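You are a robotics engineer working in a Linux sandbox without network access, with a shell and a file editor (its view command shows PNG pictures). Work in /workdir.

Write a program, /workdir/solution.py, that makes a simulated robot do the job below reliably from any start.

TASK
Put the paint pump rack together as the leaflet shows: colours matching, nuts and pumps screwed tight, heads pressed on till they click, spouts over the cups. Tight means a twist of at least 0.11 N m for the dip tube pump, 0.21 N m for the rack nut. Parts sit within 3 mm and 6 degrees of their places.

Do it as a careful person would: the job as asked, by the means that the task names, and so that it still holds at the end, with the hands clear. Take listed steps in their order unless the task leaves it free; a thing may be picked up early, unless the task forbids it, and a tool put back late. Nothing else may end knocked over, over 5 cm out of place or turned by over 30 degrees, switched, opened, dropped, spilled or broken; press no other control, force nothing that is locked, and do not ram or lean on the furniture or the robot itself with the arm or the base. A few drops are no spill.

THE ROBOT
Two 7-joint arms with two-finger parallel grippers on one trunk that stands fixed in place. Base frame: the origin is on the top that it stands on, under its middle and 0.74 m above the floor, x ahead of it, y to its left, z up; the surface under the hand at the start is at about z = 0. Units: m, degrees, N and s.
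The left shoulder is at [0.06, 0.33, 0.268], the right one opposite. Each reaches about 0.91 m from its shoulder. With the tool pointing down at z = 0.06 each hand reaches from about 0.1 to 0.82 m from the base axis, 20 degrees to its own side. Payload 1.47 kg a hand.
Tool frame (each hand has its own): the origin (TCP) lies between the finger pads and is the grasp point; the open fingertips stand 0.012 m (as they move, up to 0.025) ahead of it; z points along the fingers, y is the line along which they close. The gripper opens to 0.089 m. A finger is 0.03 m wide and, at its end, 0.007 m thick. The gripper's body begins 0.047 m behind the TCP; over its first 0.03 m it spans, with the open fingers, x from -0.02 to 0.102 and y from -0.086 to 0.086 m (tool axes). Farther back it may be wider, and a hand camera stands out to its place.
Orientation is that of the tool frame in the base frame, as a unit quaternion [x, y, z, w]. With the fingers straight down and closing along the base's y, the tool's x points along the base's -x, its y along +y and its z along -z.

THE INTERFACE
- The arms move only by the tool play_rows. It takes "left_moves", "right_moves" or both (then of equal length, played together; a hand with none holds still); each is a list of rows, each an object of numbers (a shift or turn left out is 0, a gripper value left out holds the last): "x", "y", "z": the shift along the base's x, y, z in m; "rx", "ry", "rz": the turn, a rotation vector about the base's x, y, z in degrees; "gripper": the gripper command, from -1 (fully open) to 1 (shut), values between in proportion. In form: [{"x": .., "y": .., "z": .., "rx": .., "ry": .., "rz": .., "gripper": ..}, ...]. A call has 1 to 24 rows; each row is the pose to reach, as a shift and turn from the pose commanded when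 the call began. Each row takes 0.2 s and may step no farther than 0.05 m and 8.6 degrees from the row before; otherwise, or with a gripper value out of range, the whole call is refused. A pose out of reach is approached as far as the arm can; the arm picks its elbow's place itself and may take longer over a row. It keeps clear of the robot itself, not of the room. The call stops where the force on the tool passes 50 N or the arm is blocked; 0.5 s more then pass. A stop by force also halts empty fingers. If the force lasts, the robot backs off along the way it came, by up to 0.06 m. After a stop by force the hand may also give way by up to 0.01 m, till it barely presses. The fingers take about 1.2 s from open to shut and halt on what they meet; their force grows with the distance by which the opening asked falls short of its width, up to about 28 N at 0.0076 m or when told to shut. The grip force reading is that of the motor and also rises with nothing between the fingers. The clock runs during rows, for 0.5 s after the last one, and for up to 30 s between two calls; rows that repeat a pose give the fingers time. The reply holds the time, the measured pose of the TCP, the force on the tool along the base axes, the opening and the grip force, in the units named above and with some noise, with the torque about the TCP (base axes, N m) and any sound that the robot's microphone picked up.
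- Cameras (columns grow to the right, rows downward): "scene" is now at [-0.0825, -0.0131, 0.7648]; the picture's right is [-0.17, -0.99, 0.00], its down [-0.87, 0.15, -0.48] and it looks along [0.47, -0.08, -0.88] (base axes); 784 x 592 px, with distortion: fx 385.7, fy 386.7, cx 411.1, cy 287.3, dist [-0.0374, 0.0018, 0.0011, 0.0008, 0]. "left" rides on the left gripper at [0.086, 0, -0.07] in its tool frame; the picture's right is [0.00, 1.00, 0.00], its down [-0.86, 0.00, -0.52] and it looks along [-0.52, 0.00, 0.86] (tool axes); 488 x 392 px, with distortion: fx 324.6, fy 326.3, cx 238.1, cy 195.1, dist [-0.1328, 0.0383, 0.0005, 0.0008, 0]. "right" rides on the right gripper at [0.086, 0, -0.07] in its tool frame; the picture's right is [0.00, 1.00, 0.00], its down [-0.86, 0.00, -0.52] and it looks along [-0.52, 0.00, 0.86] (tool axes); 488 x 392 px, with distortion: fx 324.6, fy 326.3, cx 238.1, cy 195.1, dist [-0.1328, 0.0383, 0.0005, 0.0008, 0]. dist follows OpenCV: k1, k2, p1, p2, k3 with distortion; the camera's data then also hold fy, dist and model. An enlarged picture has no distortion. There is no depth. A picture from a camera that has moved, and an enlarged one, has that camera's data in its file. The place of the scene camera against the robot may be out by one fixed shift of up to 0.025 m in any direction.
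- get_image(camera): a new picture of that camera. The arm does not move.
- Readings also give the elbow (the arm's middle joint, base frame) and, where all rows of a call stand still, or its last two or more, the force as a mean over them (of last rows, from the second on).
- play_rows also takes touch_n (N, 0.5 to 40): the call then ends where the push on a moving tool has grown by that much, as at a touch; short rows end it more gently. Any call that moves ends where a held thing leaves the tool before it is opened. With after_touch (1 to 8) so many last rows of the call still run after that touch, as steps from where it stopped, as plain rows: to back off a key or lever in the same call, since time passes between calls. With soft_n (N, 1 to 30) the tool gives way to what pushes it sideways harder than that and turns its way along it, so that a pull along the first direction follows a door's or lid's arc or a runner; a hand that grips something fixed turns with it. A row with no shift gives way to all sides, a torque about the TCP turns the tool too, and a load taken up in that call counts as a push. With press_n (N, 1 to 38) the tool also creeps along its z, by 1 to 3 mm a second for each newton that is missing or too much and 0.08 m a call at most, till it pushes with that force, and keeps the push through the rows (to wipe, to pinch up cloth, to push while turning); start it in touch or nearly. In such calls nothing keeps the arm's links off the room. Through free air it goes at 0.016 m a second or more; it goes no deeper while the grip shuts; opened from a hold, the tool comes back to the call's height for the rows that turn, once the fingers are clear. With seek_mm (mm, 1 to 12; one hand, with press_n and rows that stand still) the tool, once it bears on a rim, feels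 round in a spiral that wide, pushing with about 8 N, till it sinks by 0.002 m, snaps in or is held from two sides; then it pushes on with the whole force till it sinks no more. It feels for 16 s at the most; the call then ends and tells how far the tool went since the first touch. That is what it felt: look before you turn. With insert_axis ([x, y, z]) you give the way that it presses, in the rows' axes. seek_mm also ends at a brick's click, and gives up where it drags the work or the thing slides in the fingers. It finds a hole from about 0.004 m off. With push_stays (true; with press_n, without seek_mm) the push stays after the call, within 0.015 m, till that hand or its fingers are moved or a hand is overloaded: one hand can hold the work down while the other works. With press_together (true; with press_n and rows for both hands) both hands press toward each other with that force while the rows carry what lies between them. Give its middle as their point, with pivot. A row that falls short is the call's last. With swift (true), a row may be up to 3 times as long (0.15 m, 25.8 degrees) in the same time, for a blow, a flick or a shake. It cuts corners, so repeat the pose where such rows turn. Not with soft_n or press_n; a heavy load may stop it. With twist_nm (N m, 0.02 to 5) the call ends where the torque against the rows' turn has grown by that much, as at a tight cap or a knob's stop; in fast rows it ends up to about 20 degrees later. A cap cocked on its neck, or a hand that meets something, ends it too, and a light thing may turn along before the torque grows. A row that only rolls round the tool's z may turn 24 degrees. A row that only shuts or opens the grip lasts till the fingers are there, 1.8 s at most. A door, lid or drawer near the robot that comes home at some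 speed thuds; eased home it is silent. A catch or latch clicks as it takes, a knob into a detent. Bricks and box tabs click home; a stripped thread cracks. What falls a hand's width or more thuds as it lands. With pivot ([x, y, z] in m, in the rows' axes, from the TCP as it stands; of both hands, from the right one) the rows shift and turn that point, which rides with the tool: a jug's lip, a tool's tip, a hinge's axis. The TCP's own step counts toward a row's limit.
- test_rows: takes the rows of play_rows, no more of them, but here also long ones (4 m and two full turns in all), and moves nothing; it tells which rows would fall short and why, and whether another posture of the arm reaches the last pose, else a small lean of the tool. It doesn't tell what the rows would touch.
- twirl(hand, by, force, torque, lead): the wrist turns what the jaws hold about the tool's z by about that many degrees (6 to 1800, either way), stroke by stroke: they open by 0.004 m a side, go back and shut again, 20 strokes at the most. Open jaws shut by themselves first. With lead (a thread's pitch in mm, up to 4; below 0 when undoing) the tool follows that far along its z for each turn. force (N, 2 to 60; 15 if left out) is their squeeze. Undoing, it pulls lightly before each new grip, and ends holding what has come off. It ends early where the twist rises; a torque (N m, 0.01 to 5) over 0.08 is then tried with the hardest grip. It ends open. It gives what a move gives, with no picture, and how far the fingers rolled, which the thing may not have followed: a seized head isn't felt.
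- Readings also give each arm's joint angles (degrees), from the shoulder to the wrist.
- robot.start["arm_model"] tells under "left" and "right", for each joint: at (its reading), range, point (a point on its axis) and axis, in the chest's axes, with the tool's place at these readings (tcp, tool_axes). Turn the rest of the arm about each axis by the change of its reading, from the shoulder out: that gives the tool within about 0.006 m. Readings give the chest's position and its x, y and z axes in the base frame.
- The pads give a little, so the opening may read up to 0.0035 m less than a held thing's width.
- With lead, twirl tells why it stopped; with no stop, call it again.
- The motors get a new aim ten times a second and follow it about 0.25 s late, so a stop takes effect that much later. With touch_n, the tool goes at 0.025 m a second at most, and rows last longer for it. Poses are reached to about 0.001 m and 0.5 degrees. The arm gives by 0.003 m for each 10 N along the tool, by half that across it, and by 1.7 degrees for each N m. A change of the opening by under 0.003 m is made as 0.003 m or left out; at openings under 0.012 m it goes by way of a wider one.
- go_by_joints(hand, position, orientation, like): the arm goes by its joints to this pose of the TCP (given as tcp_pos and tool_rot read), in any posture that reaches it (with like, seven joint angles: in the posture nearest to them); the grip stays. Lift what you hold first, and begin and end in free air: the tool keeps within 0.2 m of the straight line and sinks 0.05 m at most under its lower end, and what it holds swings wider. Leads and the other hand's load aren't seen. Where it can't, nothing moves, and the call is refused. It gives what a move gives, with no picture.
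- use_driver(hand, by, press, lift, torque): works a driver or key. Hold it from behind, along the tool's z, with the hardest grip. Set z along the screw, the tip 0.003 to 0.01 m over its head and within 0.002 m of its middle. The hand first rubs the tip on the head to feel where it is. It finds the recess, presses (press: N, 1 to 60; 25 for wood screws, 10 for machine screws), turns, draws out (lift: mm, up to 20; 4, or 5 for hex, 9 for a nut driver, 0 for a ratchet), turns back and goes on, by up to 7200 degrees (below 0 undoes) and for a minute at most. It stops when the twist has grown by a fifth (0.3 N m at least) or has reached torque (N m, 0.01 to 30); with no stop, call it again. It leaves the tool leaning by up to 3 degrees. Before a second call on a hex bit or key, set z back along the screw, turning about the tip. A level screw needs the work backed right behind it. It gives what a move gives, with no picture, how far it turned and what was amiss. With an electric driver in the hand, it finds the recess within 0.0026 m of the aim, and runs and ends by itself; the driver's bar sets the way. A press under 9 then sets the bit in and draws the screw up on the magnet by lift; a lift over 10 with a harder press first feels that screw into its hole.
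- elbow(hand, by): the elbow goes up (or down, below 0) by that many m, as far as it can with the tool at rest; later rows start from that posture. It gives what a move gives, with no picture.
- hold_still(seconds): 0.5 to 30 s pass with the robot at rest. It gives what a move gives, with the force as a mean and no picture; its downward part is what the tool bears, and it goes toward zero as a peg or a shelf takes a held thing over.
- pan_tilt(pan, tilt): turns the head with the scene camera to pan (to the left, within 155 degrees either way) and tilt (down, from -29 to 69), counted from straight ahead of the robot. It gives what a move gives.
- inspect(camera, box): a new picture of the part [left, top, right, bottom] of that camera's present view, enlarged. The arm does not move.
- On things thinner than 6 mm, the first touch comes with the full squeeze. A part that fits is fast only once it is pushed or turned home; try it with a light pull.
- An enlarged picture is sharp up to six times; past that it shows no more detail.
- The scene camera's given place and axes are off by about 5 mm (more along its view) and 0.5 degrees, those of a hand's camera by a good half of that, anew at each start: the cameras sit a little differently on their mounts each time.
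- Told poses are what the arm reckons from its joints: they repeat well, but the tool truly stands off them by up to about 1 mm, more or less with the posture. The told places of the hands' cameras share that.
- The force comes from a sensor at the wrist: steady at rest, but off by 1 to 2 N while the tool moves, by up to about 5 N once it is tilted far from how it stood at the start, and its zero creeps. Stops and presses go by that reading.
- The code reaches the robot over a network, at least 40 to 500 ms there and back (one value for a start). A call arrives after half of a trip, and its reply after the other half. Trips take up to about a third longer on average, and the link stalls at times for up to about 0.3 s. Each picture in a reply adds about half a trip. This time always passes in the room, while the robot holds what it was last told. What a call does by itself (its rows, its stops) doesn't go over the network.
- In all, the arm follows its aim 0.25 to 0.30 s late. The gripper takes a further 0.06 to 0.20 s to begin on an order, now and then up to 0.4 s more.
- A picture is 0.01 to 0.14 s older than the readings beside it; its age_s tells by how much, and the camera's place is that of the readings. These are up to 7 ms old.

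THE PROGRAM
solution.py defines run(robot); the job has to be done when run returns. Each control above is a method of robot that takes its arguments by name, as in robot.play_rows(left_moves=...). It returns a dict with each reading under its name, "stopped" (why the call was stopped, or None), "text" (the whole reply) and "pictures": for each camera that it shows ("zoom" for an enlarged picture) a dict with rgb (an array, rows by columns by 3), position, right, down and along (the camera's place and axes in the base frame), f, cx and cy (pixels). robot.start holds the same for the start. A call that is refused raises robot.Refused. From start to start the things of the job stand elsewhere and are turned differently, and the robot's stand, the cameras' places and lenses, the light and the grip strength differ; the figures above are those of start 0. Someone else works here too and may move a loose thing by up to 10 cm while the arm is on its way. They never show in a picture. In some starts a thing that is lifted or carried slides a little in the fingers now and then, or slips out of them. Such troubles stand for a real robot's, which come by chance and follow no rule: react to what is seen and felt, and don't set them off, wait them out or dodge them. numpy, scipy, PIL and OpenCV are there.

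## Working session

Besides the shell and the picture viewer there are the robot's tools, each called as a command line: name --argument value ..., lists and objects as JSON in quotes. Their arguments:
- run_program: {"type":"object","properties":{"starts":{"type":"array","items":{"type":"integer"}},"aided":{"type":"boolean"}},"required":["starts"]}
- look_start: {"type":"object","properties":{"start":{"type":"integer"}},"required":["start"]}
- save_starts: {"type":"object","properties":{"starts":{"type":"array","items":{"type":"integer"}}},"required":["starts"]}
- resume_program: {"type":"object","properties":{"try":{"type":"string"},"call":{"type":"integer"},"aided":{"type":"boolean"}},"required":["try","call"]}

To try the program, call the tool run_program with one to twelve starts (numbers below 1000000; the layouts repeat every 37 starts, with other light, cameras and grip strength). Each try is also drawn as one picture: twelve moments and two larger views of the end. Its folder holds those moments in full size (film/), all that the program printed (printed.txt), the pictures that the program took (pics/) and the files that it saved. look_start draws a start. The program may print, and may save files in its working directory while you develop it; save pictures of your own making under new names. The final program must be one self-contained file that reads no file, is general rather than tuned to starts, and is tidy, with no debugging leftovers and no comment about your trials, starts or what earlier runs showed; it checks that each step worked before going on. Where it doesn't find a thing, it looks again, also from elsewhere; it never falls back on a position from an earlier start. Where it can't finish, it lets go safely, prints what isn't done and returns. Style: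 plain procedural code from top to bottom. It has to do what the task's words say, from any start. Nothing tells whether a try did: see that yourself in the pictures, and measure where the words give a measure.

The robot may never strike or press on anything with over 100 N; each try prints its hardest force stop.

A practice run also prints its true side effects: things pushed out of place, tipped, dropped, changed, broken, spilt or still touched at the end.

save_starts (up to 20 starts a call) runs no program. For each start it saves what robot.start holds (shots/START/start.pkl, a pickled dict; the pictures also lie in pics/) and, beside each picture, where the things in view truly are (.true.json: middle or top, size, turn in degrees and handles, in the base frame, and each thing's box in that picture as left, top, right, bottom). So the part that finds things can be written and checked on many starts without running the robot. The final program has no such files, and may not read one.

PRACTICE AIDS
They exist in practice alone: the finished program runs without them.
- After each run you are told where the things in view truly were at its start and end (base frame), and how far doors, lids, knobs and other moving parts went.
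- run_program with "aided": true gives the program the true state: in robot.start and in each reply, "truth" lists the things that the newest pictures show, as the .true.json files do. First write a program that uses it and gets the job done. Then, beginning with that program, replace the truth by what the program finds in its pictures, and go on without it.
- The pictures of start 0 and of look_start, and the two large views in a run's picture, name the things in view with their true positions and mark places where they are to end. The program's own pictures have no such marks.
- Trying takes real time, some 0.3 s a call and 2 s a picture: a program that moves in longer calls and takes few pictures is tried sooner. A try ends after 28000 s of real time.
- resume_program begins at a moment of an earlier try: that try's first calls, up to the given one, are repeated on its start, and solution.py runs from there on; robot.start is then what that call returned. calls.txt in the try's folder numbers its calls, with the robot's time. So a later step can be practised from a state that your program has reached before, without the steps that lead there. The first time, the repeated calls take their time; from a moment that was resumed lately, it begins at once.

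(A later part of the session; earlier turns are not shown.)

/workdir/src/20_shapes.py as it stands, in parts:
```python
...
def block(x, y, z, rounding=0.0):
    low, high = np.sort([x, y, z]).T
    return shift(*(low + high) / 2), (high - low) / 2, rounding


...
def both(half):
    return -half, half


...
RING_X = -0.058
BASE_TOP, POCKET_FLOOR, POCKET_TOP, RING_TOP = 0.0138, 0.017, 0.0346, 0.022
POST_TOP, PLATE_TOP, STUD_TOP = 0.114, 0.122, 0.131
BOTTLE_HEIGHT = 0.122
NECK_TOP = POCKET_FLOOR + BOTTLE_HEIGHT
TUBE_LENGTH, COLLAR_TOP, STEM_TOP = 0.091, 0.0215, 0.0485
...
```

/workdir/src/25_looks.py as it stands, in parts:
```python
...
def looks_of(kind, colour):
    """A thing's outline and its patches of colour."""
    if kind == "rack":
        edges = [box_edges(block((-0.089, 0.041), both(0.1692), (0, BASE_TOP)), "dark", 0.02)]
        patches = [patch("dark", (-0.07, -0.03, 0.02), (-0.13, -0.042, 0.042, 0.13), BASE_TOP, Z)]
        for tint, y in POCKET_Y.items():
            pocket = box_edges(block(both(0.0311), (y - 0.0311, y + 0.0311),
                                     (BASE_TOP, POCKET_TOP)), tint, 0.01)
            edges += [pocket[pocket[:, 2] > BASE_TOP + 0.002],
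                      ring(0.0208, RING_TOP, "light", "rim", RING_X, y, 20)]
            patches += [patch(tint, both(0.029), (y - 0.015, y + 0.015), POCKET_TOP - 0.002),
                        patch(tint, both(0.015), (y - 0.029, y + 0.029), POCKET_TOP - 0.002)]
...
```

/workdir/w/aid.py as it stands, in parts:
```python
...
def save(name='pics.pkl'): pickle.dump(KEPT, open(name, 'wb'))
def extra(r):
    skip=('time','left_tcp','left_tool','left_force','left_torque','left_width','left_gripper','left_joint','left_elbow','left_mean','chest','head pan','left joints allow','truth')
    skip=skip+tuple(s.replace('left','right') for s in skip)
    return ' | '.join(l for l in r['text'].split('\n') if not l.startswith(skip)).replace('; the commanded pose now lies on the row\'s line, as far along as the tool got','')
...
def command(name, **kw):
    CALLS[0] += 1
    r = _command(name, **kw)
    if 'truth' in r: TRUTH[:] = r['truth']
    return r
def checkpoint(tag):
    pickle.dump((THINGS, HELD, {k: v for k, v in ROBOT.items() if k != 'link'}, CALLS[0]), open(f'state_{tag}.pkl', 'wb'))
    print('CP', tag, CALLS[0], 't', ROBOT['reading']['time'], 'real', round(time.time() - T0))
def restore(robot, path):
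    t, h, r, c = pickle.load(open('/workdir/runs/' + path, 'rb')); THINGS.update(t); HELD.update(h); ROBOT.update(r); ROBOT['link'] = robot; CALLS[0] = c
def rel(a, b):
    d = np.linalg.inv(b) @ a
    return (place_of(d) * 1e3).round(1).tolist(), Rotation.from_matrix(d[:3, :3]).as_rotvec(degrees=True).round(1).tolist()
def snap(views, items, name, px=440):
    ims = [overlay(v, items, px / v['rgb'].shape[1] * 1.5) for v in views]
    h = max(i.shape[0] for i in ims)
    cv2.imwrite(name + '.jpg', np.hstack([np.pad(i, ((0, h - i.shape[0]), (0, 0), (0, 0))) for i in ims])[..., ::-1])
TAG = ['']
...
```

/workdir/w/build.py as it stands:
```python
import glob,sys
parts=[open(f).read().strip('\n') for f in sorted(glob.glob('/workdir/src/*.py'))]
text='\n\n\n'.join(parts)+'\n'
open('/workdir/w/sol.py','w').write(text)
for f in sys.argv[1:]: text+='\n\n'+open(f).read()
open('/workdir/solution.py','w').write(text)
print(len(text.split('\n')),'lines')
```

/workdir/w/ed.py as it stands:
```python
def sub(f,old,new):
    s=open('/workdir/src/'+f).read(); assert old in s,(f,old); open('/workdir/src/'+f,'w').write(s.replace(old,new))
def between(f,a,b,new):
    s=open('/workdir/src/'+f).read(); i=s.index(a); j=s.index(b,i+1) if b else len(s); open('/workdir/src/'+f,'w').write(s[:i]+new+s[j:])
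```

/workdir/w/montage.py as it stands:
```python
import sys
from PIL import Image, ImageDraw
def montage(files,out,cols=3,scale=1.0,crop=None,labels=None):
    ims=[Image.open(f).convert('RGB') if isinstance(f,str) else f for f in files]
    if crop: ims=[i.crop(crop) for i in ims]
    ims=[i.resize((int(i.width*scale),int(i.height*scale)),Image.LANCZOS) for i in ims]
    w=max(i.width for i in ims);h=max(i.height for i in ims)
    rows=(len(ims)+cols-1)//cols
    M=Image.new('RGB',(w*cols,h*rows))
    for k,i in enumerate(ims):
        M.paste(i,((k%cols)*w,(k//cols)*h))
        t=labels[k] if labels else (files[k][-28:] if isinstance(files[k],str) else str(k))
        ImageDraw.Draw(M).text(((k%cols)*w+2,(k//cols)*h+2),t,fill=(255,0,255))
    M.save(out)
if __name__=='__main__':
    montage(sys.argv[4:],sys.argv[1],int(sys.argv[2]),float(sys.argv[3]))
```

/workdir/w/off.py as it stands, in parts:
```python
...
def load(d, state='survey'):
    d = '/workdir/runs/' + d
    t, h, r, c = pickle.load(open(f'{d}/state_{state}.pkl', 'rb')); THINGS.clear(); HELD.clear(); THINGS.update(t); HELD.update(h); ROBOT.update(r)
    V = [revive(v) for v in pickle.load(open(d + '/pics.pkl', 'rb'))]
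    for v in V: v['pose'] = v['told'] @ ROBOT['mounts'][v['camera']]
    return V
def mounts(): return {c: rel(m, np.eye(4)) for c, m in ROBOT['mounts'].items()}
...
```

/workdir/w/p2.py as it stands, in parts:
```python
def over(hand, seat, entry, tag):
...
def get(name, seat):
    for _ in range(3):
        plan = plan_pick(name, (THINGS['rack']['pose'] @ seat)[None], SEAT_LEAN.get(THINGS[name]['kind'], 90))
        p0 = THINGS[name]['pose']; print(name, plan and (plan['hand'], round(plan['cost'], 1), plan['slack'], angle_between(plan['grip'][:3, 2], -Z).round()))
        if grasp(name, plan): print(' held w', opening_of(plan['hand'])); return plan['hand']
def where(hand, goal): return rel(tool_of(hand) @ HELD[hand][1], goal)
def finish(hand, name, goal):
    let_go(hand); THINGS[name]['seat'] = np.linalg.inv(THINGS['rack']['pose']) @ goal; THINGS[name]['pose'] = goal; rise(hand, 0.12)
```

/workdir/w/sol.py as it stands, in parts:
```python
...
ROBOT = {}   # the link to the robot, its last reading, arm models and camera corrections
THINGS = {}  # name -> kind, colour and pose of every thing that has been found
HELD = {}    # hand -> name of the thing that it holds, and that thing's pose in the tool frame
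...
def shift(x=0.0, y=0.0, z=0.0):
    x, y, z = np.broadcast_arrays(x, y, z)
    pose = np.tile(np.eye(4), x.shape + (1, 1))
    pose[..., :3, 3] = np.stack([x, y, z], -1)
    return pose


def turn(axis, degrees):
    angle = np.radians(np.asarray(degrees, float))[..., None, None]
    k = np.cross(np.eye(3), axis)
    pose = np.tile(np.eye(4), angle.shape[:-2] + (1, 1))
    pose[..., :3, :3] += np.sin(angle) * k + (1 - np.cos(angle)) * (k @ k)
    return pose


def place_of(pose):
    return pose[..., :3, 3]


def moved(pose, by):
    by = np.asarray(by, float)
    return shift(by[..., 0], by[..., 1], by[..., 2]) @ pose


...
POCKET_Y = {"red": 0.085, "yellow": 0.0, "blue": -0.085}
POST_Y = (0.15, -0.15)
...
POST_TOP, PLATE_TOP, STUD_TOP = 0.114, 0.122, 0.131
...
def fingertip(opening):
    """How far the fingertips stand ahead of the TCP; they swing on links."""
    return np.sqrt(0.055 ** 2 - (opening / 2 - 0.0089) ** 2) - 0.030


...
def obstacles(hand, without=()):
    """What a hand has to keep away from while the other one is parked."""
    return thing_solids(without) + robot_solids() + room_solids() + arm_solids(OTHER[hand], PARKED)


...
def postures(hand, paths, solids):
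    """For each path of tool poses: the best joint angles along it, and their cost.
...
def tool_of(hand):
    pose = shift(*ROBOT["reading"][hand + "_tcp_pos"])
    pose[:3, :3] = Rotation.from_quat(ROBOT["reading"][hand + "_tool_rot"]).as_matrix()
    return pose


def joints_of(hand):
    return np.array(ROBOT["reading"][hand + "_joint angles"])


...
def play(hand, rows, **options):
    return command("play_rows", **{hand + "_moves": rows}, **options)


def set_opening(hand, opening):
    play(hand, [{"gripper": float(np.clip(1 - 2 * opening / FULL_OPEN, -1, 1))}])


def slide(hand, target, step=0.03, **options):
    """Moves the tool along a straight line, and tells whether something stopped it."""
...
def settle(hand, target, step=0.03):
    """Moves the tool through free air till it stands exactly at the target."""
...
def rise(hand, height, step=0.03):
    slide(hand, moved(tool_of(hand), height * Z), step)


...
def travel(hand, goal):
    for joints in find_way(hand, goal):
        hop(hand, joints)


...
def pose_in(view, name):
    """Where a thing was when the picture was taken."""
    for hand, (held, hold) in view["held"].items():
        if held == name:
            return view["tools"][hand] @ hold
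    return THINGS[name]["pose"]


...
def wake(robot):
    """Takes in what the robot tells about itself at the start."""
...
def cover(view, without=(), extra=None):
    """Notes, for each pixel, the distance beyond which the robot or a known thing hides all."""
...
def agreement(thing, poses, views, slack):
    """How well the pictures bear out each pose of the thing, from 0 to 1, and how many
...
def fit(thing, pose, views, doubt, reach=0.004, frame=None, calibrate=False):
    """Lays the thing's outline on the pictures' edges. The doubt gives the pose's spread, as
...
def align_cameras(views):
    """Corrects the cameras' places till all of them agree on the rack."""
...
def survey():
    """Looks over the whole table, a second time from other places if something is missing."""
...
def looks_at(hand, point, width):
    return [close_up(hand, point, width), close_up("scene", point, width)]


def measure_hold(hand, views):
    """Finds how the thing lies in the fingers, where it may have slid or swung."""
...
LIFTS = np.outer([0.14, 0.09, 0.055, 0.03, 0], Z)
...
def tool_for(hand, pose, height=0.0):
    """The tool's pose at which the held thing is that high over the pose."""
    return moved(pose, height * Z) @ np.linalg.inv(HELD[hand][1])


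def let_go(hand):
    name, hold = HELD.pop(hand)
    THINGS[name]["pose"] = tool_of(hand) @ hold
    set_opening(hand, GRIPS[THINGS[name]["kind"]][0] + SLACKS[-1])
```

run_program --starts '[0]'

```text
start 0: the program ran to its end; ended at 340 s after 193 calls; force stops 0; side effects: pr plate is still touched; picture: runs/018_start0/film.png
truly, at the start (base frame, m): pump rack base middle [0.39, -0.05, 0.066], turned -90.0 degrees; square bottle middle [0.382, 0.174, 0.061], turned -170.0 degrees; drip cup middle [0.138, 0.184, 0.02], turned 9.0 degrees; square bottle middle [0.151, -0.047, 0.061], turned -59.0 degrees; drip cup middle [0.504, 0.182, 0.02], turned 179.0 degrees; square bottle middle [0.291, 0.241, 0.061], turned 158.0 degrees; drip cup middle [0.513, 0.262, 0.02], turned -99.0 degrees; neck plate middle [0.28, 0.021, 0.004], turned -89.0 degrees; dip tube pump middle [0.424, -0.52, 0.019], turned -20.0 degrees; pump head middle [0.586, -0.402, 0.014], turned 90.0 degrees; dip tube pump middle [0.517, -0.302, 0.019], turned -168.0 degrees; pump head middle [0.193, -0.264, 0.014], turned 53.0 degrees; dip tube pump middle [0.312, -0.299, 0.015], turned -53.0 degrees; pump head middle [0.17, -0.362, 0.014], turned -21.0 degrees; rack nut middle [0.131, 0.244, 0.01], turned 92.0 degrees; rack nut middle [0.506, -0.159, 0.01], turned 161.0 degrees
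truly, at the end (base frame, m): pump rack base middle [0.39, -0.05, 0.066], turned -90.0 degrees; square bottle middle [0.415, 0.034, 0.078], turned -180.0 degrees; drip cup middle [0.138, 0.184, 0.02], turned 9.0 degrees; square bottle middle [0.414, -0.05, 0.078], turned 0.0 degrees; drip cup middle [0.504, 0.182, 0.02], turned 179.0 degrees; square bottle middle [0.415, -0.135, 0.078], turned 180.0 degrees; drip cup middle [0.513, 0.262, 0.02], turned -99.0 degrees; neck plate middle [0.415, -0.051, 0.118], turned -90.0 degrees; dip tube pump middle [0.424, -0.52, 0.019], turned -20.0 degrees; pump head middle [0.586, -0.402, 0.014], turned 90.0 degrees; dip tube pump middle [0.517, -0.302, 0.019], turned -168.0 degrees; pump head middle [0.193, -0.264, 0.014], turned 53.0 degrees; dip tube pump middle [0.312, -0.299, 0.015], turned -53.0 degrees; pump head middle [0.17, -0.362, 0.014], turned -21.0 degrees; rack nut middle [0.131, 0.244, 0.01], turned 92.0 degrees; rack nut middle [0.506, -0.159, 0.01], turned 161.0 degrees
{'left': ([4.5, 0.0, 2.3], [-0.1, 0.2, -0.4]), 'right': ([1.2, -0.8, -5.1], [-0.3, -0.2, -0.0]), 'scene': ([1.9, 1.9, 19.0], [0.2, 0.1, 0.0])}
CP survey 74 t 155.3 real 132
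red bottle ('left', np.float64(0.3), 0.014, np.float64(0.0))
 held w 0.0519
  hold [0.61 0.61] ([0.3, 0.4, -1.9], [-0.2, -0.2, -0.3]) ([0.4, 0.6, -2.8], [-0.2, -0.2, -0.3])
red 0 rack True ([-2.4, -0.7, 0.0], [0.0, 0.0, -0.0])
  hold [0.68 0.62] ([0.1, -0.2, -1.9], [-0.1, -0.1, -0.0]) ([0.1, -0.1, -3.1], [-0.2, -0.0, -0.1])
red 1 rack True ([-3.0, -0.6, 0.0], [0.0, 0.0, 0.0])
 down True ([0.6, 0.1, -0.4], [-0.0, 0.0, -0.0])
yellow bottle ('left', np.float64(0.2), 0.014, np.float64(0.0))
 held w 0.0519
  hold [0.64 0.64] ([0.6, 0.2, -1.9], [-0.1, -0.2, -0.0]) ([1.1, 0.3, -3.7], [-0.1, -0.3, -0.1])
yellow 0 rack True ([0.1, -0.0, 0.0], [0.0, 0.0, -0.1])
  hold [0.66 0.6 ] ([0.9, -0.3, -1.7], [-0.2, -0.2, -0.1]) ([1.2, -0.4, -2.8], [-0.3, -0.2, -0.2])
yellow 1 rack True ([-0.4, 0.1, 0.0], [0.0, -0.0, -0.1])
 down True ([0.1, -0.5, 0.0], [-0.1, 0.1, 0.0])
blue bottle ('right', np.float64(0.3), 0.014, np.float64(0.0))
 held w 0.0519
  hold [0.54 0.5 ] ([-0.6, -0.6, -2.1], [-0.2, 0.2, 0.0]) ([-1.2, -0.8, -4.4], [-0.0, 0.3, 0.1])
blue 0 rack True ([1.3, -1.0, -0.0], [-0.0, -0.0, -0.1])
  hold [0.67 0.64] ([-0.2, -0.6, -1.7], [-0.2, 0.0, 0.0]) ([-0.5, -0.7, -2.7], [-0.2, -0.1, 0.0])
blue 1 rack True ([1.4, -0.9, -0.0], [-0.0, -0.0, -0.1])
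 down True ([0.3, 0.0, 0.5], [0.0, -0.3, 0.0])
CP bottles 166 t 300.8 real 237
plate ('right', np.float64(5.0), 0.007, np.float64(0.0))
 held w 0.0468
  hold [0.49 0.63] ([0.5, -0.3, -2.5], [-0.6, -0.9, 0.2]) ([0.4, -0.2, -3.2], [0.1, -0.1, 0.0])
plate 0 rack True ([-0.2, 0.1, 0.0], [0.0, -0.0, -0.0])
  hold [0.41 0.54] ([0.4, -0.2, -2.3], [-0.4, -0.6, 0.1]) ([0.5, -0.2, -3.3], [-0.0, -0.4, 0.0])
plate 1 rack True ([0.3, -0.3, 0.0], [-0.0, -0.0, -0.1])
CP plate_over 192 t 336.9 real 262
 down True ([0.0, -0.6, 0.4], [-0.1, -0.2, -0.1])
 t 339.4 p [0.4147, -0.0506, 0.1389] F [-0.8, -0.5, -1.8] T [0.12, -0.02, 0.08] w 0.0468 g 28.3 | stopped in row 2 (right hand): the force on the tool changed by as much as was asked
CP plate_down 193 t 339.4 real 264
```

```bash
cd /workdir/w && cat > t7.py <<'EOF'
from off import *
V=load('018_start0')
for name in ('red bottle','yellow bottle','blue bottle','plate'):
  th=THINGS[name]
  for v in V:
    if v['tag']==name:
        cover(v,(name,));p0=pose_in(v,name);p=p0
        for _ in range(2): p,sp=fit(th,p,[v],(.01,.01,.01,0,0,3),.003)
        print(name,v['camera'],v['n'],'held' if v['held'] else '    ',place_of(v['pose']).round(3),(1e3*(place_of(p)-place_of(p0))).round(1),round(sp*1e3,1),agreement(th,p[None],[v],.0006)[0].round(2), round(v['f']))
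for v in V:
    if v['camera']!='scene' and 50<v['n']<75:
        cover(v);th=THINGS['rack'];p,sp=fit(th,th['pose'],[v],(.01,.01,.01,1,1,3),.003);print(v['camera'],place_of(v['pose']).round(3),rel(p,th['pose']))
EOF
OMP_NUM_THREADS=1 python3 t7.py
```

```text
red bottle left 80      [0.394 0.09  0.298] [-1.1  1.  -4.1] 0.8 [0.72] 325
red bottle scene 81      [-0.075 -0.016  0.747] [  5.1   2.9 -10.7] 2.4 [0.68] 1982
red bottle left 84      [0.393 0.091 0.188] [-1.6  1.2 -3.5] 0.8 [0.64] 603
red bottle scene 85      [-0.075 -0.016  0.747] [  4.9   2.6 -10.9] 3.1 [0.68] 2272
red bottle left 97 held [ 0.412 -0.048  0.315] [ 0.1  0.8 -2.6] 0.6 [0.68] 325
red bottle scene 98 held [-0.075 -0.016  0.747] [ 3.   0.2 -4. ] 3.4 [0.51] 1665
red bottle left 100 held [ 0.41  -0.049  0.199] [-0.1  0.  -2.8] 0.8 [0.64] 480
red bottle scene 101 held [-0.075 -0.016  0.747] [ 4.6 -0.3 -6.8] 3.4 [0.61] 2291
yellow bottle left 110      [ 0.079 -0.088  0.297] [-1.3  1.  -4.2] 0.8 [0.76] 325
yellow bottle scene 111      [-0.075 -0.016  0.747] [-0.9  0.2 -7.2] 2.3 [0.65] 1736
yellow bottle left 114      [ 0.074 -0.086  0.189] [-1.4  1.  -3.6] 0.8 [0.64] 609
yellow bottle scene 115      [-0.075 -0.016  0.747] [-0.6  0.1 -8.1] 4.5 [0.57] 2295
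yellow bottle left 126 held [ 0.407 -0.134  0.315] [-0.6  1.1 -4.2] 0.6 [0.7] 325
yellow bottle scene 127 held [-0.075 -0.016  0.747] [ 2.1  0.2 -4. ] 3.3 [0.45] 1669
yellow bottle left 129 held [ 0.411 -0.135  0.197] [-0.   1.3 -3.1] 0.8 [0.64] 477
yellow bottle scene 130 held [-0.075 -0.016  0.747] [ 4.3 -0.4 -5.9] 3.7 [0.62] 2297
blue bottle right 142      [0.327 0.323 0.304] [-0.4 -1.3 -3.3] 0.8 [0.67] 325
blue bottle scene 143      [-0.075 -0.016  0.747] [ 2.   1.7 -7.3] 2.3 [0.75] 1905
blue bottle right 146      [0.327 0.323 0.194] [-0.1 -1.8 -3.3] 0.9 [0.61] 622
blue bottle scene 147      [-0.075 -0.016  0.747] [ 3.2  2.2 -9.5] 2.4 [0.] 2255
blue bottle right 159 held [ 0.415 -0.045  0.32 ] [ 0.9 -1.4 -5.9] 0.7 [0.63] 325
blue bottle scene 160 held [-0.075 -0.016  0.747] [ 4.3 -0.5 -6.9] 3.2 [0.49] 1679
blue bottle right 162 held [ 0.416 -0.046  0.204] [ 0.8 -0.6 -2.7] 0.8 [0.65] 498
blue bottle scene 163 held [-0.075 -0.016  0.747] [ 3.8 -0.3 -6.5] 3.3 [0.62] 2297
plate right 169      [0.281 0.112 0.238] [-0.6 -0.3 -2.9] 0.7 [0.77] 325
plate scene 170      [-0.075 -0.016  0.747] [-1.6 -0.  -2.7] 2.0 [0.72] 1846
plate right 173      [0.281 0.111 0.129] [-0.6 -0.3 -3. ] 0.7 [0.6] 448
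plate scene 174      [-0.075 -0.016  0.747] [-1.8 -0.1 -2.4] 2.1 [0.65] 2297
plate right 185 held [0.416 0.04  0.352] [ 0.8 -0.3 -3.4] 0.6 [0.71] 325
plate scene 186 held [-0.075 -0.016  0.747] [ 0.7  0.5 -2.3] 2.0 [0.39] 1496
plate right 188 held [0.416 0.041 0.243] [ 0.9 -0.2 -3.3] 0.6 [0.59] 325
plate scene 189 held [-0.075 -0.016  0.747] [-0.4  0.4 -2.8] 2.1 [0.53] 2001
left [ 0.31  -0.04   0.158] ([-1.2, -0.2, -0.3], [0.1, 0.1, 0.0])
left [ 0.386 -0.134  0.158] ([-0.9, -0.1, -0.6], [0.1, 0.4, 0.0])
left [ 0.479 -0.059  0.158] ([-2.0, -0.5, -1.0], [0.1, 0.0, -0.1])
left [0.404 0.036 0.157] ([-1.3, -0.3, -0.0], [-0.1, -0.2, 0.0])
right [ 0.307 -0.04   0.164] ([0.1, 0.1, -0.3], [0.1, 0.2, 0.0])
right [0.406 0.039 0.165] ([0.6, -0.5, -0.2], [0.0, -0.2, -0.0])
right [ 0.486 -0.059  0.164] ([-1.5, -0.2, -1.1], [0.1, -0.0, 0.0])
right [ 0.387 -0.138  0.164] ([-0.0, 0.1, 0.1], [0.1, 0.0, -0.1])
```

```bash
cd /workdir && python3 - <<'EOF'
import sys; sys.path.insert(0,'w')
from ed import *
sub('20_shapes.py','BASE_TOP, POCKET_FLOOR, POCKET_TOP, RING_TOP = 0.0138, 0.017, 0.0346, 0.022','BASE_TOP, POCKET_TOP, RING_TOP = 0.017, 0.0378, 0.0253')
sub('20_shapes.py','NECK_TOP = POCKET_FLOOR + BOTTLE_HEIGHT','NECK_TOP = BASE_TOP + BOTTLE_HEIGHT')
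sub('25_looks.py','block((-0.089, 0.041), both(0.1692), (0, BASE_TOP))','block((-0.089, 0.041), both(0.1692), (0.003, BASE_TOP))')
EOF
sed -i 's/POCKET_FLOOR/BASE_TOP/g' w/*.py; python3 w/build.py; cd w; cat > t7.py <<'EOF'
from off import *
V=load('018_start0')
align_cameras([v for v in V if v['n']<75]);print(mounts(),place_of(THINGS['rack']['pose']))
for v in V: v['pose']=v['told']@ROBOT['mounts'][v['camera']]
for name in ('red bottle','yellow bottle','blue bottle','plate'):
  th=THINGS[name]
  for v in V:
    if v['tag']==name and v['camera']!='scene':
        cover(v,(name,));p0=pose_in(v,name);p=p0
        for _ in range(2): p,sp=fit(th,p,[v],(.01,.01,.01,0,0,3),.003)
        print(name,v['camera'],v['n'],'held' if v['held'] else '    ',(1e3*(place_of(p)-place_of(p0))).round(1),agreement(th,p[None],[v],.0006)[0].round(2))
S=[v for v in V if v['n']<75]
for name,th in THINGS.items():
    for v in S: cover(v,(name,))
    p,_=fit(th,th['pose'],S,(.01,.01,.01,0,0,3),.003);print(name,(1e3*(place_of(p)-place_of(th['pose']))).round(1),end='; ')
EOF
OMP_NUM_THREADS=1 python3 t7.py
```

```text
1473 lines
{'left': ([4.5, 1.5, -0.6], [-0.1, 0.3, -0.5]), 'right': ([1.2, 0.6, -8.1], [-0.2, -0.2, -0.1]), 'scene': ([2.8, 0.2, 16.2], [0.2, 0.1, -0.0])} [ 0.414  -0.0497 -0.    ]
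red bottle left 80      [-1.1  0.5 -0.8] [0.72]
red bottle left 84      [-1.8  0.9 -0.2] [0.64]
red bottle left 97 held [ 0.2  0.7 -0.4] [0.56]
red bottle left 100 held [-0.3 -0.3  0.5] [0.64]
yellow bottle left 110      [-1.7  0.8 -0.8] [0.76]
yellow bottle left 114      [-1.7  1.  -0.3] [0.64]
yellow bottle left 126 held [-0.7  0.8 -1. ] [0.7]
yellow bottle left 129 held [-0.2  0.9  0.2] [0.64]
blue bottle right 142      [-0.4 -0.9 -0. ] [0.67]
blue bottle right 146      [-0.  -1.4 -0. ] [0.62]
blue bottle right 159 held [ 0.7 -0.9 -2.7] [0.63]
blue bottle right 162 held [ 0.7 -0.2  0.6] [0.65]
plate right 169      [-0.8  0.2  0.3] [0.77]
plate right 173      [-0.7  0.   0.2] [0.6]
plate right 185 held [ 0.8  0.1 -0.2] [0.7]
plate right 188 held [ 0.8  0.1 -0. ] [0.58]
rack [-0. -0.  0.]; leaflet [-1.6  0.3  4.7]; stand [-0.2 -0.7  0.8]; red bottle [-1.   0.3  1.8]; yellow bottle [-2.2 -0.1  0.2]; blue bottle [-0.7 -0.4  1.4]; plate [-1.4 -0.2  0.2]; red head [-0.1  0.3  2.2]; yellow head [-1.2 -0.3  1.3]; blue head [-0.5  0.   1.4]; red pump [0.2 0.8 4.1]; yellow pump [-0.7  0.5  3.7]; blue pump [-0.6  0.2  4. ]; nut 1 [ 0.  -0.3  0.7]; nut 2 [-1.   0.2 -1.8]; cup 1 [-1.5  0.2  1. ]; cup 2 [-0.7  0.5  1.8]; cup 3 [-0.2 -0.   1.8]; 
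```

```bash
cd /workdir && cat >> w/p2.py <<'EOF'
def roll(hand, by, **kw):
    n = int(np.ceil(abs(by) / 15)); return play(hand, [{'rz': -by * (i + 1) / n} for i in range(n)], **kw)
def status(tag, hand, goal):
    r = ROBOT['reading']
    print(tag, 't', r['time'], where(hand, goal)[0], 'j7', joints_of(hand)[6], 'F', r[hand + '_force'], 'T', r[hand + '_torque'], 'w', r[hand + '_width'], '|', extra(r))
def peek(tag, hand, p, w=0.1):
    vs = looks_at(hand, p, w); snap(vs, [], tag, 300)
EOF
cat > w/p3.py <<'EOF'
def run(robot):
    try:
        wake(robot); survey(); print(mounts()); checkpoint('survey')
        for c, y in POCKET_Y.items():
            name = c + ' bottle'; seat = shift(0, y, BASE_TOP); TAG[0] = name
            hand = get(name, seat); goal = over(hand, seat, 0.021, c)
            s = slide(hand, tool_for(hand, goal, -0.004), touch_n=6); print(' down', s, where(hand, goal))
            finish(hand, name, goal)
        checkpoint('bottles'); TAG[0] = 'plate'
        seat = shift(z=POST_TOP); hand = get('plate', seat); goal = over(hand, seat, 0.025, 'plate')
        s = slide(hand, tool_for(hand, goal, -0.004), touch_n=6); print(' down', s, where(hand, goal))
        finish(hand, 'plate', goal); checkpoint('plate'); TAG[0] = 'nut 1'
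        seat = shift(0, POST_Y[0], PLATE_TOP); hand = get('nut 1', seat); goal = over(hand, seat, 0.009, 'nut'); checkpoint('nut_over')
        slide(hand, tool_for(hand, goal, -0.002), touch_n=4); status('touch', hand, goal); peek('a', hand, place_of(goal))
        play(hand, [{}] * 3, press_n=6, seek_mm=3); status('seek', hand, goal); checkpoint('nut_on')
        for i in range(3):
            roll(hand, 45, press_n=5); status('roll', hand, goal)
        peek('b', hand, place_of(goal))
        for i in range(3):
            command('twirl', hand=hand, by=360, lead=1.5, torque=0.28); status('twirl', hand, goal); peek(f'c{i}', hand, place_of(goal))
    finally: save()
EOF
python3 w/build.py w/aid.py w/p2.py w/p3.py
```

```text
1612 lines
```

run_program --starts '[0]'

```text
start 0: the program ran to its end; ended at 511 s after 250 calls; force stops 0; side effects: none; picture: runs/019_start0/film.png
truly, at the start (base frame, m): pump rack base middle [0.39, -0.05, 0.066], turned -90.0 degrees; square bottle middle [0.382, 0.174, 0.061], turned -170.0 degrees; drip cup middle [0.138, 0.184, 0.02], turned 9.0 degrees; square bottle middle [0.151, -0.047, 0.061], turned -59.0 degrees; drip cup middle [0.504, 0.182, 0.02], turned 179.0 degrees; square bottle middle [0.291, 0.241, 0.061], turned 158.0 degrees; drip cup middle [0.513, 0.262, 0.02], turned -99.0 degrees; neck plate middle [0.28, 0.021, 0.004], turned -89.0 degrees; dip tube pump middle [0.424, -0.52, 0.019], turned -20.0 degrees; pump head middle [0.586, -0.402, 0.014], turned 90.0 degrees; dip tube pump middle [0.517, -0.302, 0.019], turned -168.0 degrees; pump head middle [0.193, -0.264, 0.014], turned 53.0 degrees; dip tube pump middle [0.312, -0.299, 0.015], turned -53.0 degrees; pump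 head middle [0.17, -0.362, 0.014], turned -21.0 degrees; rack nut middle [0.131, 0.244, 0.01], turned 92.0 degrees; rack nut middle [0.506, -0.159, 0.01], turned 161.0 degrees
truly, at the end (base frame, m): pump rack base middle [0.387, -0.049, 0.066], turned -89.0 degrees; square bottle middle [0.41, 0.035, 0.078], turned -179.0 degrees; drip cup middle [0.138, 0.184, 0.02], turned 9.0 degrees; square bottle middle [0.412, -0.049, 0.078], turned 1.0 degrees; drip cup middle [0.504, 0.182, 0.02], turned 179.0 degrees; square bottle middle [0.413, -0.134, 0.078], turned -179.0 degrees; drip cup middle [0.513, 0.262, 0.02], turned -99.0 degrees; neck plate middle [0.411, -0.049, 0.118], turned -89.0 degrees; dip tube pump middle [0.424, -0.52, 0.019], turned -20.0 degrees; pump head middle [0.586, -0.402, 0.014], turned 90.0 degrees; dip tube pump middle [0.517, -0.302, 0.019], turned -168.0 degrees; pump head middle [0.193, -0.264, 0.014], turned 53.0 degrees; dip tube pump middle [0.312, -0.299, 0.015], turned -53.0 degrees; pump head middle [0.17, -0.362, 0.014], turned -21.0 degrees; rack nut middle [0.131, 0.244, 0.01], turned 92.0 degrees; rack nut middle [0.409, 0.101, 0.135], turned 84.0 degrees
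ht', np.float64(0.3), 0.014, np.float64(0.0))
 held w 0.0519
  hold [0.56 0.59] ([-0.3, -0.9, -0.7], [-0.3, 0.2, -0.0]) ([-0.7, -1.4, -1.9], [-0.5, 0.3, -0.0])
blue 0 rack True ([2.0, 0.4, -0.0], [-0.0, -0.0, -0.1])
  hold [0.7  0.72] ([-0.3, -0.5, -0.1], [-0.1, -0.1, -0.1]) ([-0.5, -0.7, -0.2], [-0.1, -0.2, -0.1])
blue 1 rack True ([1.7, 0.4, 0.0], [-0.0, -0.0, -0.0])
 down True ([-0.2, 0.2, 0.8], [-0.2, 0.0, 0.1])
CP bottles 168 t 302.5 real 219
plate ('right', np.float64(5.2), 0.007, np.float64(0.0))
 held w 0.0468
  hold [0.52 0.51] ([0.3, 0.2, 0.0], [-0.1, 0.1, 0.0]) ([0.4, 0.3, 0.0], [-0.1, 0.1, 0.0])
plate 0 rack True ([-0.1, -0.4, 0.0], [-0.0, -0.0, 0.0])
  hold [0.5  0.51] ([0.3, 0.2, 0.0], [-0.2, -0.2, 0.0]) ([0.4, 0.2, 0.0], [-0.2, -0.3, 0.0])
plate 1 rack True ([0.1, -0.3, 0.0], [-0.0, -0.0, -0.0])
 down True ([-0.2, -0.2, 22.8], [0.0, 0.3, 0.4])
CP plate 194 t 338.9 real 250
nut 1 ('right', np.float64(2.3), 0.014, np.float64(0.0))
nut 1 ('right', np.float64(3.5), 0.014, np.float64(0.0))
 held w 0.0304
  hold [0.8  0.81] ([-0.1, 0.3, -0.3], [0.3, 0.3, -0.0]) ([-2.0, 1.0, -2.2], [1.0, 1.9, -0.0])
nut 0 rack True ([0.8, 0.3, -0.0], [0.0, -0.0, 0.1])
  hold [0.78 0.74] ([-0.4, 0.2, -0.2], [0.3, 0.3, -0.0]) ([-10.5, 5.9, -9.8], [3.4, 5.8, 0.0])
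nut 1 rack None ([0.8, 0.3, -0.0], [0.0, -0.0, 0.1])
CP nut_over 232 t 393.3 real 287
touch t 394.8 [-0.0, -0.0, 9.0] j7 36.4 F [-0.1, -0.3, 0.8] T [0.07, 0.02, -0.12] w 0.0288 | stopped in row 1 (right hand): the force on the tool changed by as much as was asked
seek t 405.7 [-2.3, 3.4, 8.7] j7 34.7 F [-0.2, 0.2, 0.4] T [0.09, 0.0, -0.22] w 0.0293 | the right tool went since the first touch: [-0.0043, 0.0003, -0.0003] | stopped in row 3 (right hand): it sank and bears again, or is held from two sides; the commanded pose is now the measured one
CP nut_on 236 t 405.7 real 306
roll t 407.1 [-3.0, 2.7, 8.3] j7 78.5 F [-3.0, -4.8, 6.4] T [0.02, 0.02, 0.03] w 0.0288 | 
roll t 408.5 [-4.1, 2.6, 8.3] j7 122.4 F [-2.4, -4.4, 5.1] T [0.04, -0.01, 0.04] w 0.0288 | 
roll t 409.9 [-4.8, 3.5, 8.1] j7 165.8 F [-3.2, -3.4, 3.8] T [0.01, -0.02, 0.02] w 0.0288 | 
twirl t 448.2 [-3.5, 3.9, 6.4] j7 -5.6 F [0.5, 0.0, 0.8] T [0.02, 0.08, 0.01] w 0.044 | fingers rolled: 360.0 | strokes: 4
twirl t 479.6 [-3.0, 3.8, 4.7] j7 -4.2 F [0.4, 0.0, 0.6] T [0.03, 0.05, 0.0] w 0.044 | fingers rolled: 360.0 | strokes: 4
twirl t 509.9 [-2.7, 3.7, 3.1] j7 -2.9 F [0.4, 0.0, 0.7] T [0.02, 0.06, 0.01] w 0.044 | fingers rolled: 360.0 | strokes: 4
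```

```bash
cd /workdir/runs/019_start0 && python3 - <<'EOF'
import cv2,numpy as np
ims=[cv2.imread(n+'.jpg') for n in('a','b','c2')]
t=cv2.imread('nut1.jpg');t=cv2.resize(t,None,fx=900/t.shape[1],fy=900/t.shape[1])
cv2.imwrite('/workdir/w/m.png',np.vstack([i[:, :900] for i in [t]+ims]))
EOF
```

```text
(no output)
```

View /workdir/w/m.png

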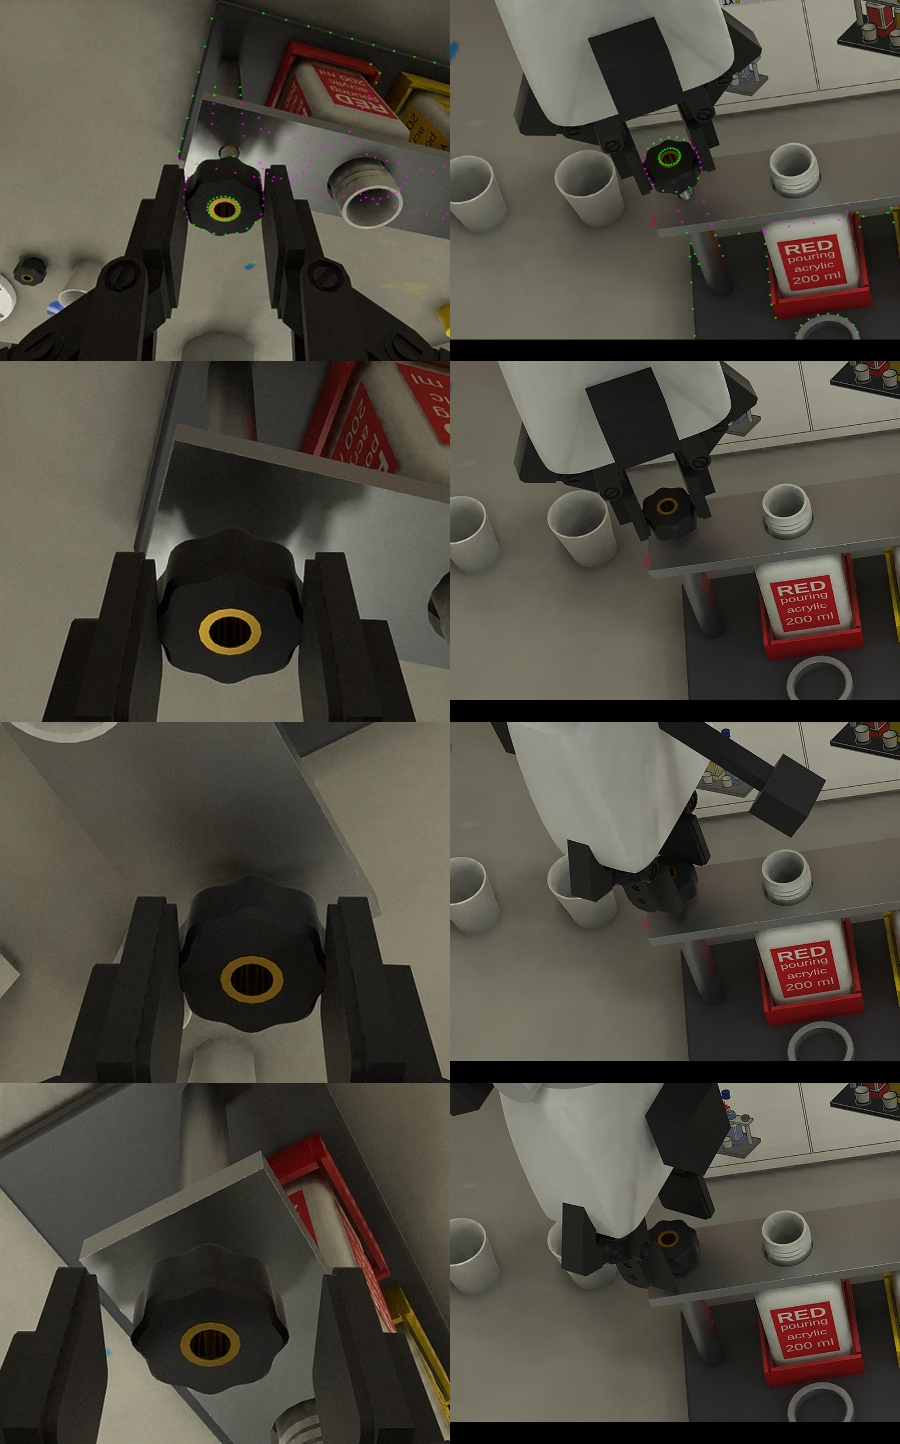

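```bash
cd /workdir && cat > w/p3.py <<'EOF'
def run(robot):
    restore(robot, '019_start0/state_nut_over.pkl')
    hand = 'right'; goal = tool_of(hand) @ HELD[hand][1]; goal = moved(goal, -0.015 * Z)
    for dy in (0.005, 0.0035, 0.0025, 0.0015, 0):
        g = moved(goal, dy * Y); print('offset', dy)
        settle(hand, tool_for(hand, g, 0.013))
        slide(hand, tool_for(hand, g, 0.002), touch_n=4); status(' touch', hand, goal)
        roll(hand, 90, press_n=5); status(' roll', hand, goal)
        t = tool_of(hand); s = slide(hand, moved(t, 0.004 * Z), touch_n=3); status(' pull', hand, goal)
        if dy == 0: break
        if s: roll(hand, -135, press_n=1)
        s = slide(hand, moved(tool_of(hand), 0.006 * Z), touch_n=3); print(' off', s)
    for i in range(3):
        t0 = time.time(); r = command('twirl', hand=hand, by=1800, lead=1.6, torque=0.28); status('twirl', hand, goal); print(time.time() - t0, r['stopped'], [k for k in r if not k.startswith(('left', 'right'))])
        if r['stopped']: break
    peek('c', hand, place_of(goal)); checkpoint('nut1')
EOF
python3 w/build.py w/aid.py w/p2.py w/p3.py
```

```text
1607 lines
```

resume_program --try "runs/019_start0" --call 232

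```text
start 0: the program ran to its end; ended at 607 s after 39 calls; force stops 0; side effects: none; picture: runs/020_start0/film.png
truly, at the start (base frame, m): pump rack base middle [0.39, -0.05, 0.066], turned -90.0 degrees; square bottle middle [0.382, 0.174, 0.061], turned -170.0 degrees; drip cup middle [0.138, 0.184, 0.02], turned 9.0 degrees; square bottle middle [0.151, -0.047, 0.061], turned -59.0 degrees; drip cup middle [0.504, 0.182, 0.02], turned 179.0 degrees; square bottle middle [0.291, 0.241, 0.061], turned 158.0 degrees; drip cup middle [0.513, 0.262, 0.02], turned -99.0 degrees; neck plate middle [0.28, 0.021, 0.004], turned -89.0 degrees; dip tube pump middle [0.424, -0.52, 0.019], turned -20.0 degrees; pump head middle [0.586, -0.402, 0.014], turned 90.0 degrees; dip tube pump middle [0.517, -0.302, 0.019], turned -168.0 degrees; pump head middle [0.193, -0.264, 0.014], turned 53.0 degrees; dip tube pump middle [0.312, -0.299, 0.015], turned -53.0 degrees; pump head middle [0.17, -0.362, 0.014], turned -21.0 degrees; rack nut middle [0.131, 0.244, 0.01], turned 92.0 degrees; rack nut middle [0.506, -0.159, 0.01], turned 161.0 degrees
truly, at the end (base frame, m): pump rack base middle [0.389, -0.049, 0.066], turned -90.0 degrees; square bottle middle [0.413, 0.036, 0.078], turned -179.0 degrees; drip cup middle [0.138, 0.184, 0.02], turned 9.0 degrees; square bottle middle [0.414, -0.048, 0.078], turned 0.0 degrees; drip cup middle [0.504, 0.182, 0.02], turned 179.0 degrees; square bottle middle [0.414, -0.134, 0.078], turned -179.0 degrees; drip cup middle [0.513, 0.262, 0.02], turned -99.0 degrees; neck plate middle [0.413, -0.049, 0.118], turned -90.0 degrees; dip tube pump middle [0.424, -0.52, 0.019], turned -20.0 degrees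; pump head middle [0.586, -0.402, 0.014], turned 90.0 degrees; dip tube pump middle [0.517, -0.302, 0.019], turned -168.0 degrees; pump head middle [0.193, -0.264, 0.014], turned 53.0 degrees; dip tube pump middle [0.312, -0.299, 0.015], turned -53.0 degrees; pump head middle [0.17, -0.362, 0.014], turned -21.0 degrees; rack nut middle [0.131, 0.244, 0.01], turned 92.0 degrees; rack nut middle [0.413, 0.101, 0.132], turned -154.0 degrees
0.02, 0.01, 0.01] w 0.0304 | 
 off False
offset 0.0035
 touch t 409.1 [3.3, 2.0, 9.1] j7 36.5 F [0.1, 0.3, 0.7] T [-0.01, 0.01, 0.0] w 0.0304 | stopped in row 1 (right hand): the force on the tool changed by as much as was asked
 roll t 411.1 [3.8, 1.8, 9.1] j7 123.7 F [0.1, -0.6, 4.8] T [0.01, -0.04, 0.01] w 0.0304 | 
 pull t 412.1 [1.8, 2.2, 9.1] j7 123.6 F [0.2, -0.1, 0.3] T [0.03, 0.03, 0.01] w 0.0304 | 
 off False
offset 0.0025
 touch t 420.4 [2.6, 1.9, 8.9] j7 36.7 F [0.0, 0.2, 0.8] T [0.0, -0.02, 0.0] w 0.0304 | stopped in row 1 (right hand): the force on the tool changed by as much as was asked
 roll t 422.4 [3.1, 1.4, 8.9] j7 124.1 F [0.4, -1.1, 4.9] T [-0.03, -0.07, 0.0] w 0.0304 | 
 pull t 423.4 [1.0, 1.9, 9.7] j7 123.8 F [-0.2, -0.2, 0.6] T [0.05, -0.02, 0.01] w 0.0304 | 
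 off False
offset 0.0015
 touch t 431.7 [1.5, 1.2, 8.9] j7 37.4 F [-0.1, 0.1, 1.1] T [0.02, -0.04, 0.0] w 0.0304 | stopped in row 1 (right hand): the force on the tool changed by as much as was asked
 roll t 433.7 [2.0, 0.4, 8.9] j7 125.2 F [0.5, 0.5, 4.5] T [0.03, 0.02, 0.0] w 0.0304 | 
 pull t 434.8 [0.5, 0.7, 9.3] j7 124.9 F [0.4, -0.1, 0.5] T [0.02, 0.05, 0.0] w 0.0304 | 
 off False
offset 0
 touch t 443.0 [0.5, -0.5, 8.5] j7 37.4 F [0.2, 0.0, 1.4] T [0.09, -0.02, -0.02] w 0.0284 | stopped in row 1 (right hand): the force on the tool changed by as much as was asked
 roll t 445.0 [-2.0, -0.9, 8.0] j7 124.8 F [-3.8, -7.0, 6.4] T [0.05, -0.02, 0.04] w 0.0284 | 
 pull t 445.9 [-2.0, -0.9, 8.0] j7 124.8 F [-1.1, -3.8, -0.4] T [0.11, -0.05, 0.04] w 0.0284 | 
twirl t 508.3 [-1.3, 0.7, 4.7] j7 155.2 F [0.5, 0.1, 1.0] T [0.0, 0.09, 0.01] w 0.044 | fingers rolled: 930.0 | strokes: 6
55.668771743774414 None ['stopped', 'text', 'time', 'chest position', 'chest axes', 'head pan, tilt', 'fingers rolled', 'strokes', 'pictures']
twirl t 570.4 [-1.9, 1.4, 1.4] j7 155.6 F [0.9, 0.0, 0.6] T [0.01, 0.11, 0.0] w 0.044 | fingers rolled: 900.0 | strokes: 6
57.304792404174805 None ['stopped', 'text', 'time', 'chest position', 'chest axes', 'head pan, tilt', 'fingers rolled', 'strokes', 'pictures']
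twirl t 605.8 [-1.4, 1.0, 0.6] j7 -4.1 F [0.7, 0.4, 0.7] T [-0.05, 0.08, 0.01] w 0.0433 | fingers rolled: 232.0 | strokes: 4 | stopped: the twist at the wrist rose to the torque asked for
36.72408175468445 the twist at the wrist rose to the torque asked for ['stopped', 'text', 'time', 'chest position', 'chest axes', 'head pan, tilt', 'fingers rolled', 'strokes', 'pictures']
CP nut1 271 t 605.8 real 424
```

```bash
cd /workdir && tail -2 runs/020_start0/calls.txt && cat > w/p3.py <<'EOF'
def run(robot):
    restore(robot, '020_start0/state_nut1.pkl')
    try:
        hand = 'right'; finish(hand, 'nut 1', THINGS['rack']['pose'] @ shift(0, POST_Y[0], PLATE_TOP))
        name = 'yellow pump'; TAG[0] = name
        seat = shift(0, 0, 0.125); hand = get(name, seat); goal = over(hand, seat, 0.105, 'pump'); checkpoint('pump_over')
        slide(hand, tool_for(hand, goal, 0.035), touch_n=4); status('in', hand, goal)
        vs = looks_at(hand, place_of(goal) + 0.03 * Z, 0.14); measure_hold(hand, vs); snap(vs, [(THINGS[name], tool_of(hand) @ HELD[hand][1]), (THINGS['yellow bottle'], THINGS['yellow bottle']['pose'])], 'a', 300)
        slide(hand, tool_for(hand, goal, -0.002), 0.003, touch_n=4); status('touch', hand, goal); peek('b', hand, place_of(goal) + 0.02 * Z); checkpoint('pump_on')
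        let_go(hand); peek('c', hand, place_of(goal) + 0.02 * Z); rise(hand, 0.1); pose = THINGS[name]['pose']
        tools = pose @ turn(Z, np.arange(0, 360, 30)) @ shift(z=0.005 + fingertip(0.038)) @ turn(Y, 180)
        j, c = postures(hand, moved(tools[:, None], LIFTS), obstacles(hand)); i = c.argmin(); print(c.round(1))
        travel(hand, j[i, 0]); set_opening(hand, 0.05); slide(hand, moved(tools[i], 0.04 * Z)); settle(hand, moved(tools[i], 0.03 * Z))
        vs = looks_at(hand, place_of(pose) + 0.02 * Z, 0.12)
        for v in vs: cover(v, (name,))
        p, _ = fit(THINGS[name], pose, vs, (.003, .003, .003, 5, 5, 0)); print('rests', rel(p, goal)); snap(vs, [(THINGS[name], p)], 'd', 300)
        print(slide(hand, tools[i], touch_n=4)); set_opening(hand, 0.02); HELD[hand] = name, np.linalg.inv(tools[i]) @ pose; checkpoint('pump_top'); status('grip', hand, goal)
        play(hand, [{}] * 4, press_n=5); status('press', hand, goal)
        for k in range(2): roll(hand, 45, press_n=5); status('roll', hand, goal)
        for k in range(3):
            r = command('twirl', hand=hand, by=360, lead=3.2, torque=0.15); status('twirl', hand, goal)
            if r['stopped']: break
        vs = looks_at(hand, place_of(pose) + 0.02 * Z, 0.12); del HELD[hand]
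        for v in vs: cover(v, (name,))
        p, _ = fit(THINGS[name], goal, vs, (.003, .003, .004, 2, 2, 0)); print('ends', rel(p, goal)); snap(vs, [(THINGS[name], p)], 'e', 300)
        THINGS[name]['pose'] = p; rise(hand, 0.12); checkpoint('pump1')
    finally: save()
EOF
python3 w/build.py w/aid.py w/p2.py w/p3.py
```

```text
270 606.0 s inspect
271 606.5 s inspect
1618 lines
```

resume_program --try "runs/020_start0" --call 271

```text
start 0: the program crashed; ended at 610 s after 2 calls; force stops 0; side effects: none; picture: runs/021_start0/film.png
truly, at the start (base frame, m): pump rack base middle [0.39, -0.05, 0.066], turned -90.0 degrees; square bottle middle [0.382, 0.174, 0.061], turned -170.0 degrees; drip cup middle [0.138, 0.184, 0.02], turned 9.0 degrees; square bottle middle [0.151, -0.047, 0.061], turned -59.0 degrees; drip cup middle [0.504, 0.182, 0.02], turned 179.0 degrees; square bottle middle [0.291, 0.241, 0.061], turned 158.0 degrees; drip cup middle [0.513, 0.262, 0.02], turned -99.0 degrees; neck plate middle [0.28, 0.021, 0.004], turned -89.0 degrees; dip tube pump middle [0.424, -0.52, 0.019], turned -20.0 degrees; pump head middle [0.586, -0.402, 0.014], turned 90.0 degrees; dip tube pump middle [0.517, -0.302, 0.019], turned -168.0 degrees; pump head middle [0.193, -0.264, 0.014], turned 53.0 degrees; dip tube pump middle [0.312, -0.299, 0.015], turned -53.0 degrees; pump head middle [0.17, -0.362, 0.014], turned -21.0 degrees; rack nut middle [0.131, 0.244, 0.01], turned 92.0 degrees; rack nut middle [0.506, -0.159, 0.01], turned 161.0 degrees
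truly, at the end (base frame, m): pump rack base middle [0.389, -0.049, 0.066], turned -90.0 degrees; square bottle middle [0.413, 0.036, 0.078], turned -179.0 degrees; drip cup middle [0.138, 0.184, 0.02], turned 9.0 degrees; square bottle middle [0.414, -0.048, 0.078], turned 0.0 degrees; drip cup middle [0.504, 0.182, 0.02], turned 179.0 degrees; square bottle middle [0.414, -0.134, 0.078], turned -179.0 degrees; drip cup middle [0.513, 0.262, 0.02], turned -99.0 degrees; neck plate middle [0.413, -0.049, 0.118], turned -90.0 degrees; dip tube pump middle [0.424, -0.52, 0.019], turned -20.0 degrees; pump head middle [0.586, -0.402, 0.014], turned 90.0 degrees; dip tube pump middle [0.517, -0.302, 0.019], turned -168.0 degrees; pump head middle [0.193, -0.264, 0.014], turned 53.0 degrees; dip tube pump middle [0.312, -0.299, 0.015], turned -53.0 degrees; pump head middle [0.17, -0.362, 0.014], turned -21.0 degrees; rack nut middle [0.131, 0.244, 0.01], turned 92.0 degrees; rack nut middle [0.413, 0.101, 0.132], turned -154.0 degrees
yellow pump None
Traceback (most recent call last):
  File "solution.py", line 1596, in run
    seat = shift(0, 0, 0.125); hand = get(name, seat); goal = over(hand, seat, 0.105, 'pump'); checkpoint('pump_over')
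                                      ~~~^^^^^^^^^^^^
  File "solution.py", line 1578, in get
    if grasp(name, plan): print(' held w', opening_of(plan['hand'])); return plan['hand']
       ~~~~~^^^^^^^^^^^^
  File "solution.py", line 1432, in grasp
    hand, lifts, kind = plan["hand"], plan["lifts"], THINGS[name]["kind"]
                        ~~~~^^^^^^^^
TypeError: 'NoneType' object is not subscriptable
```

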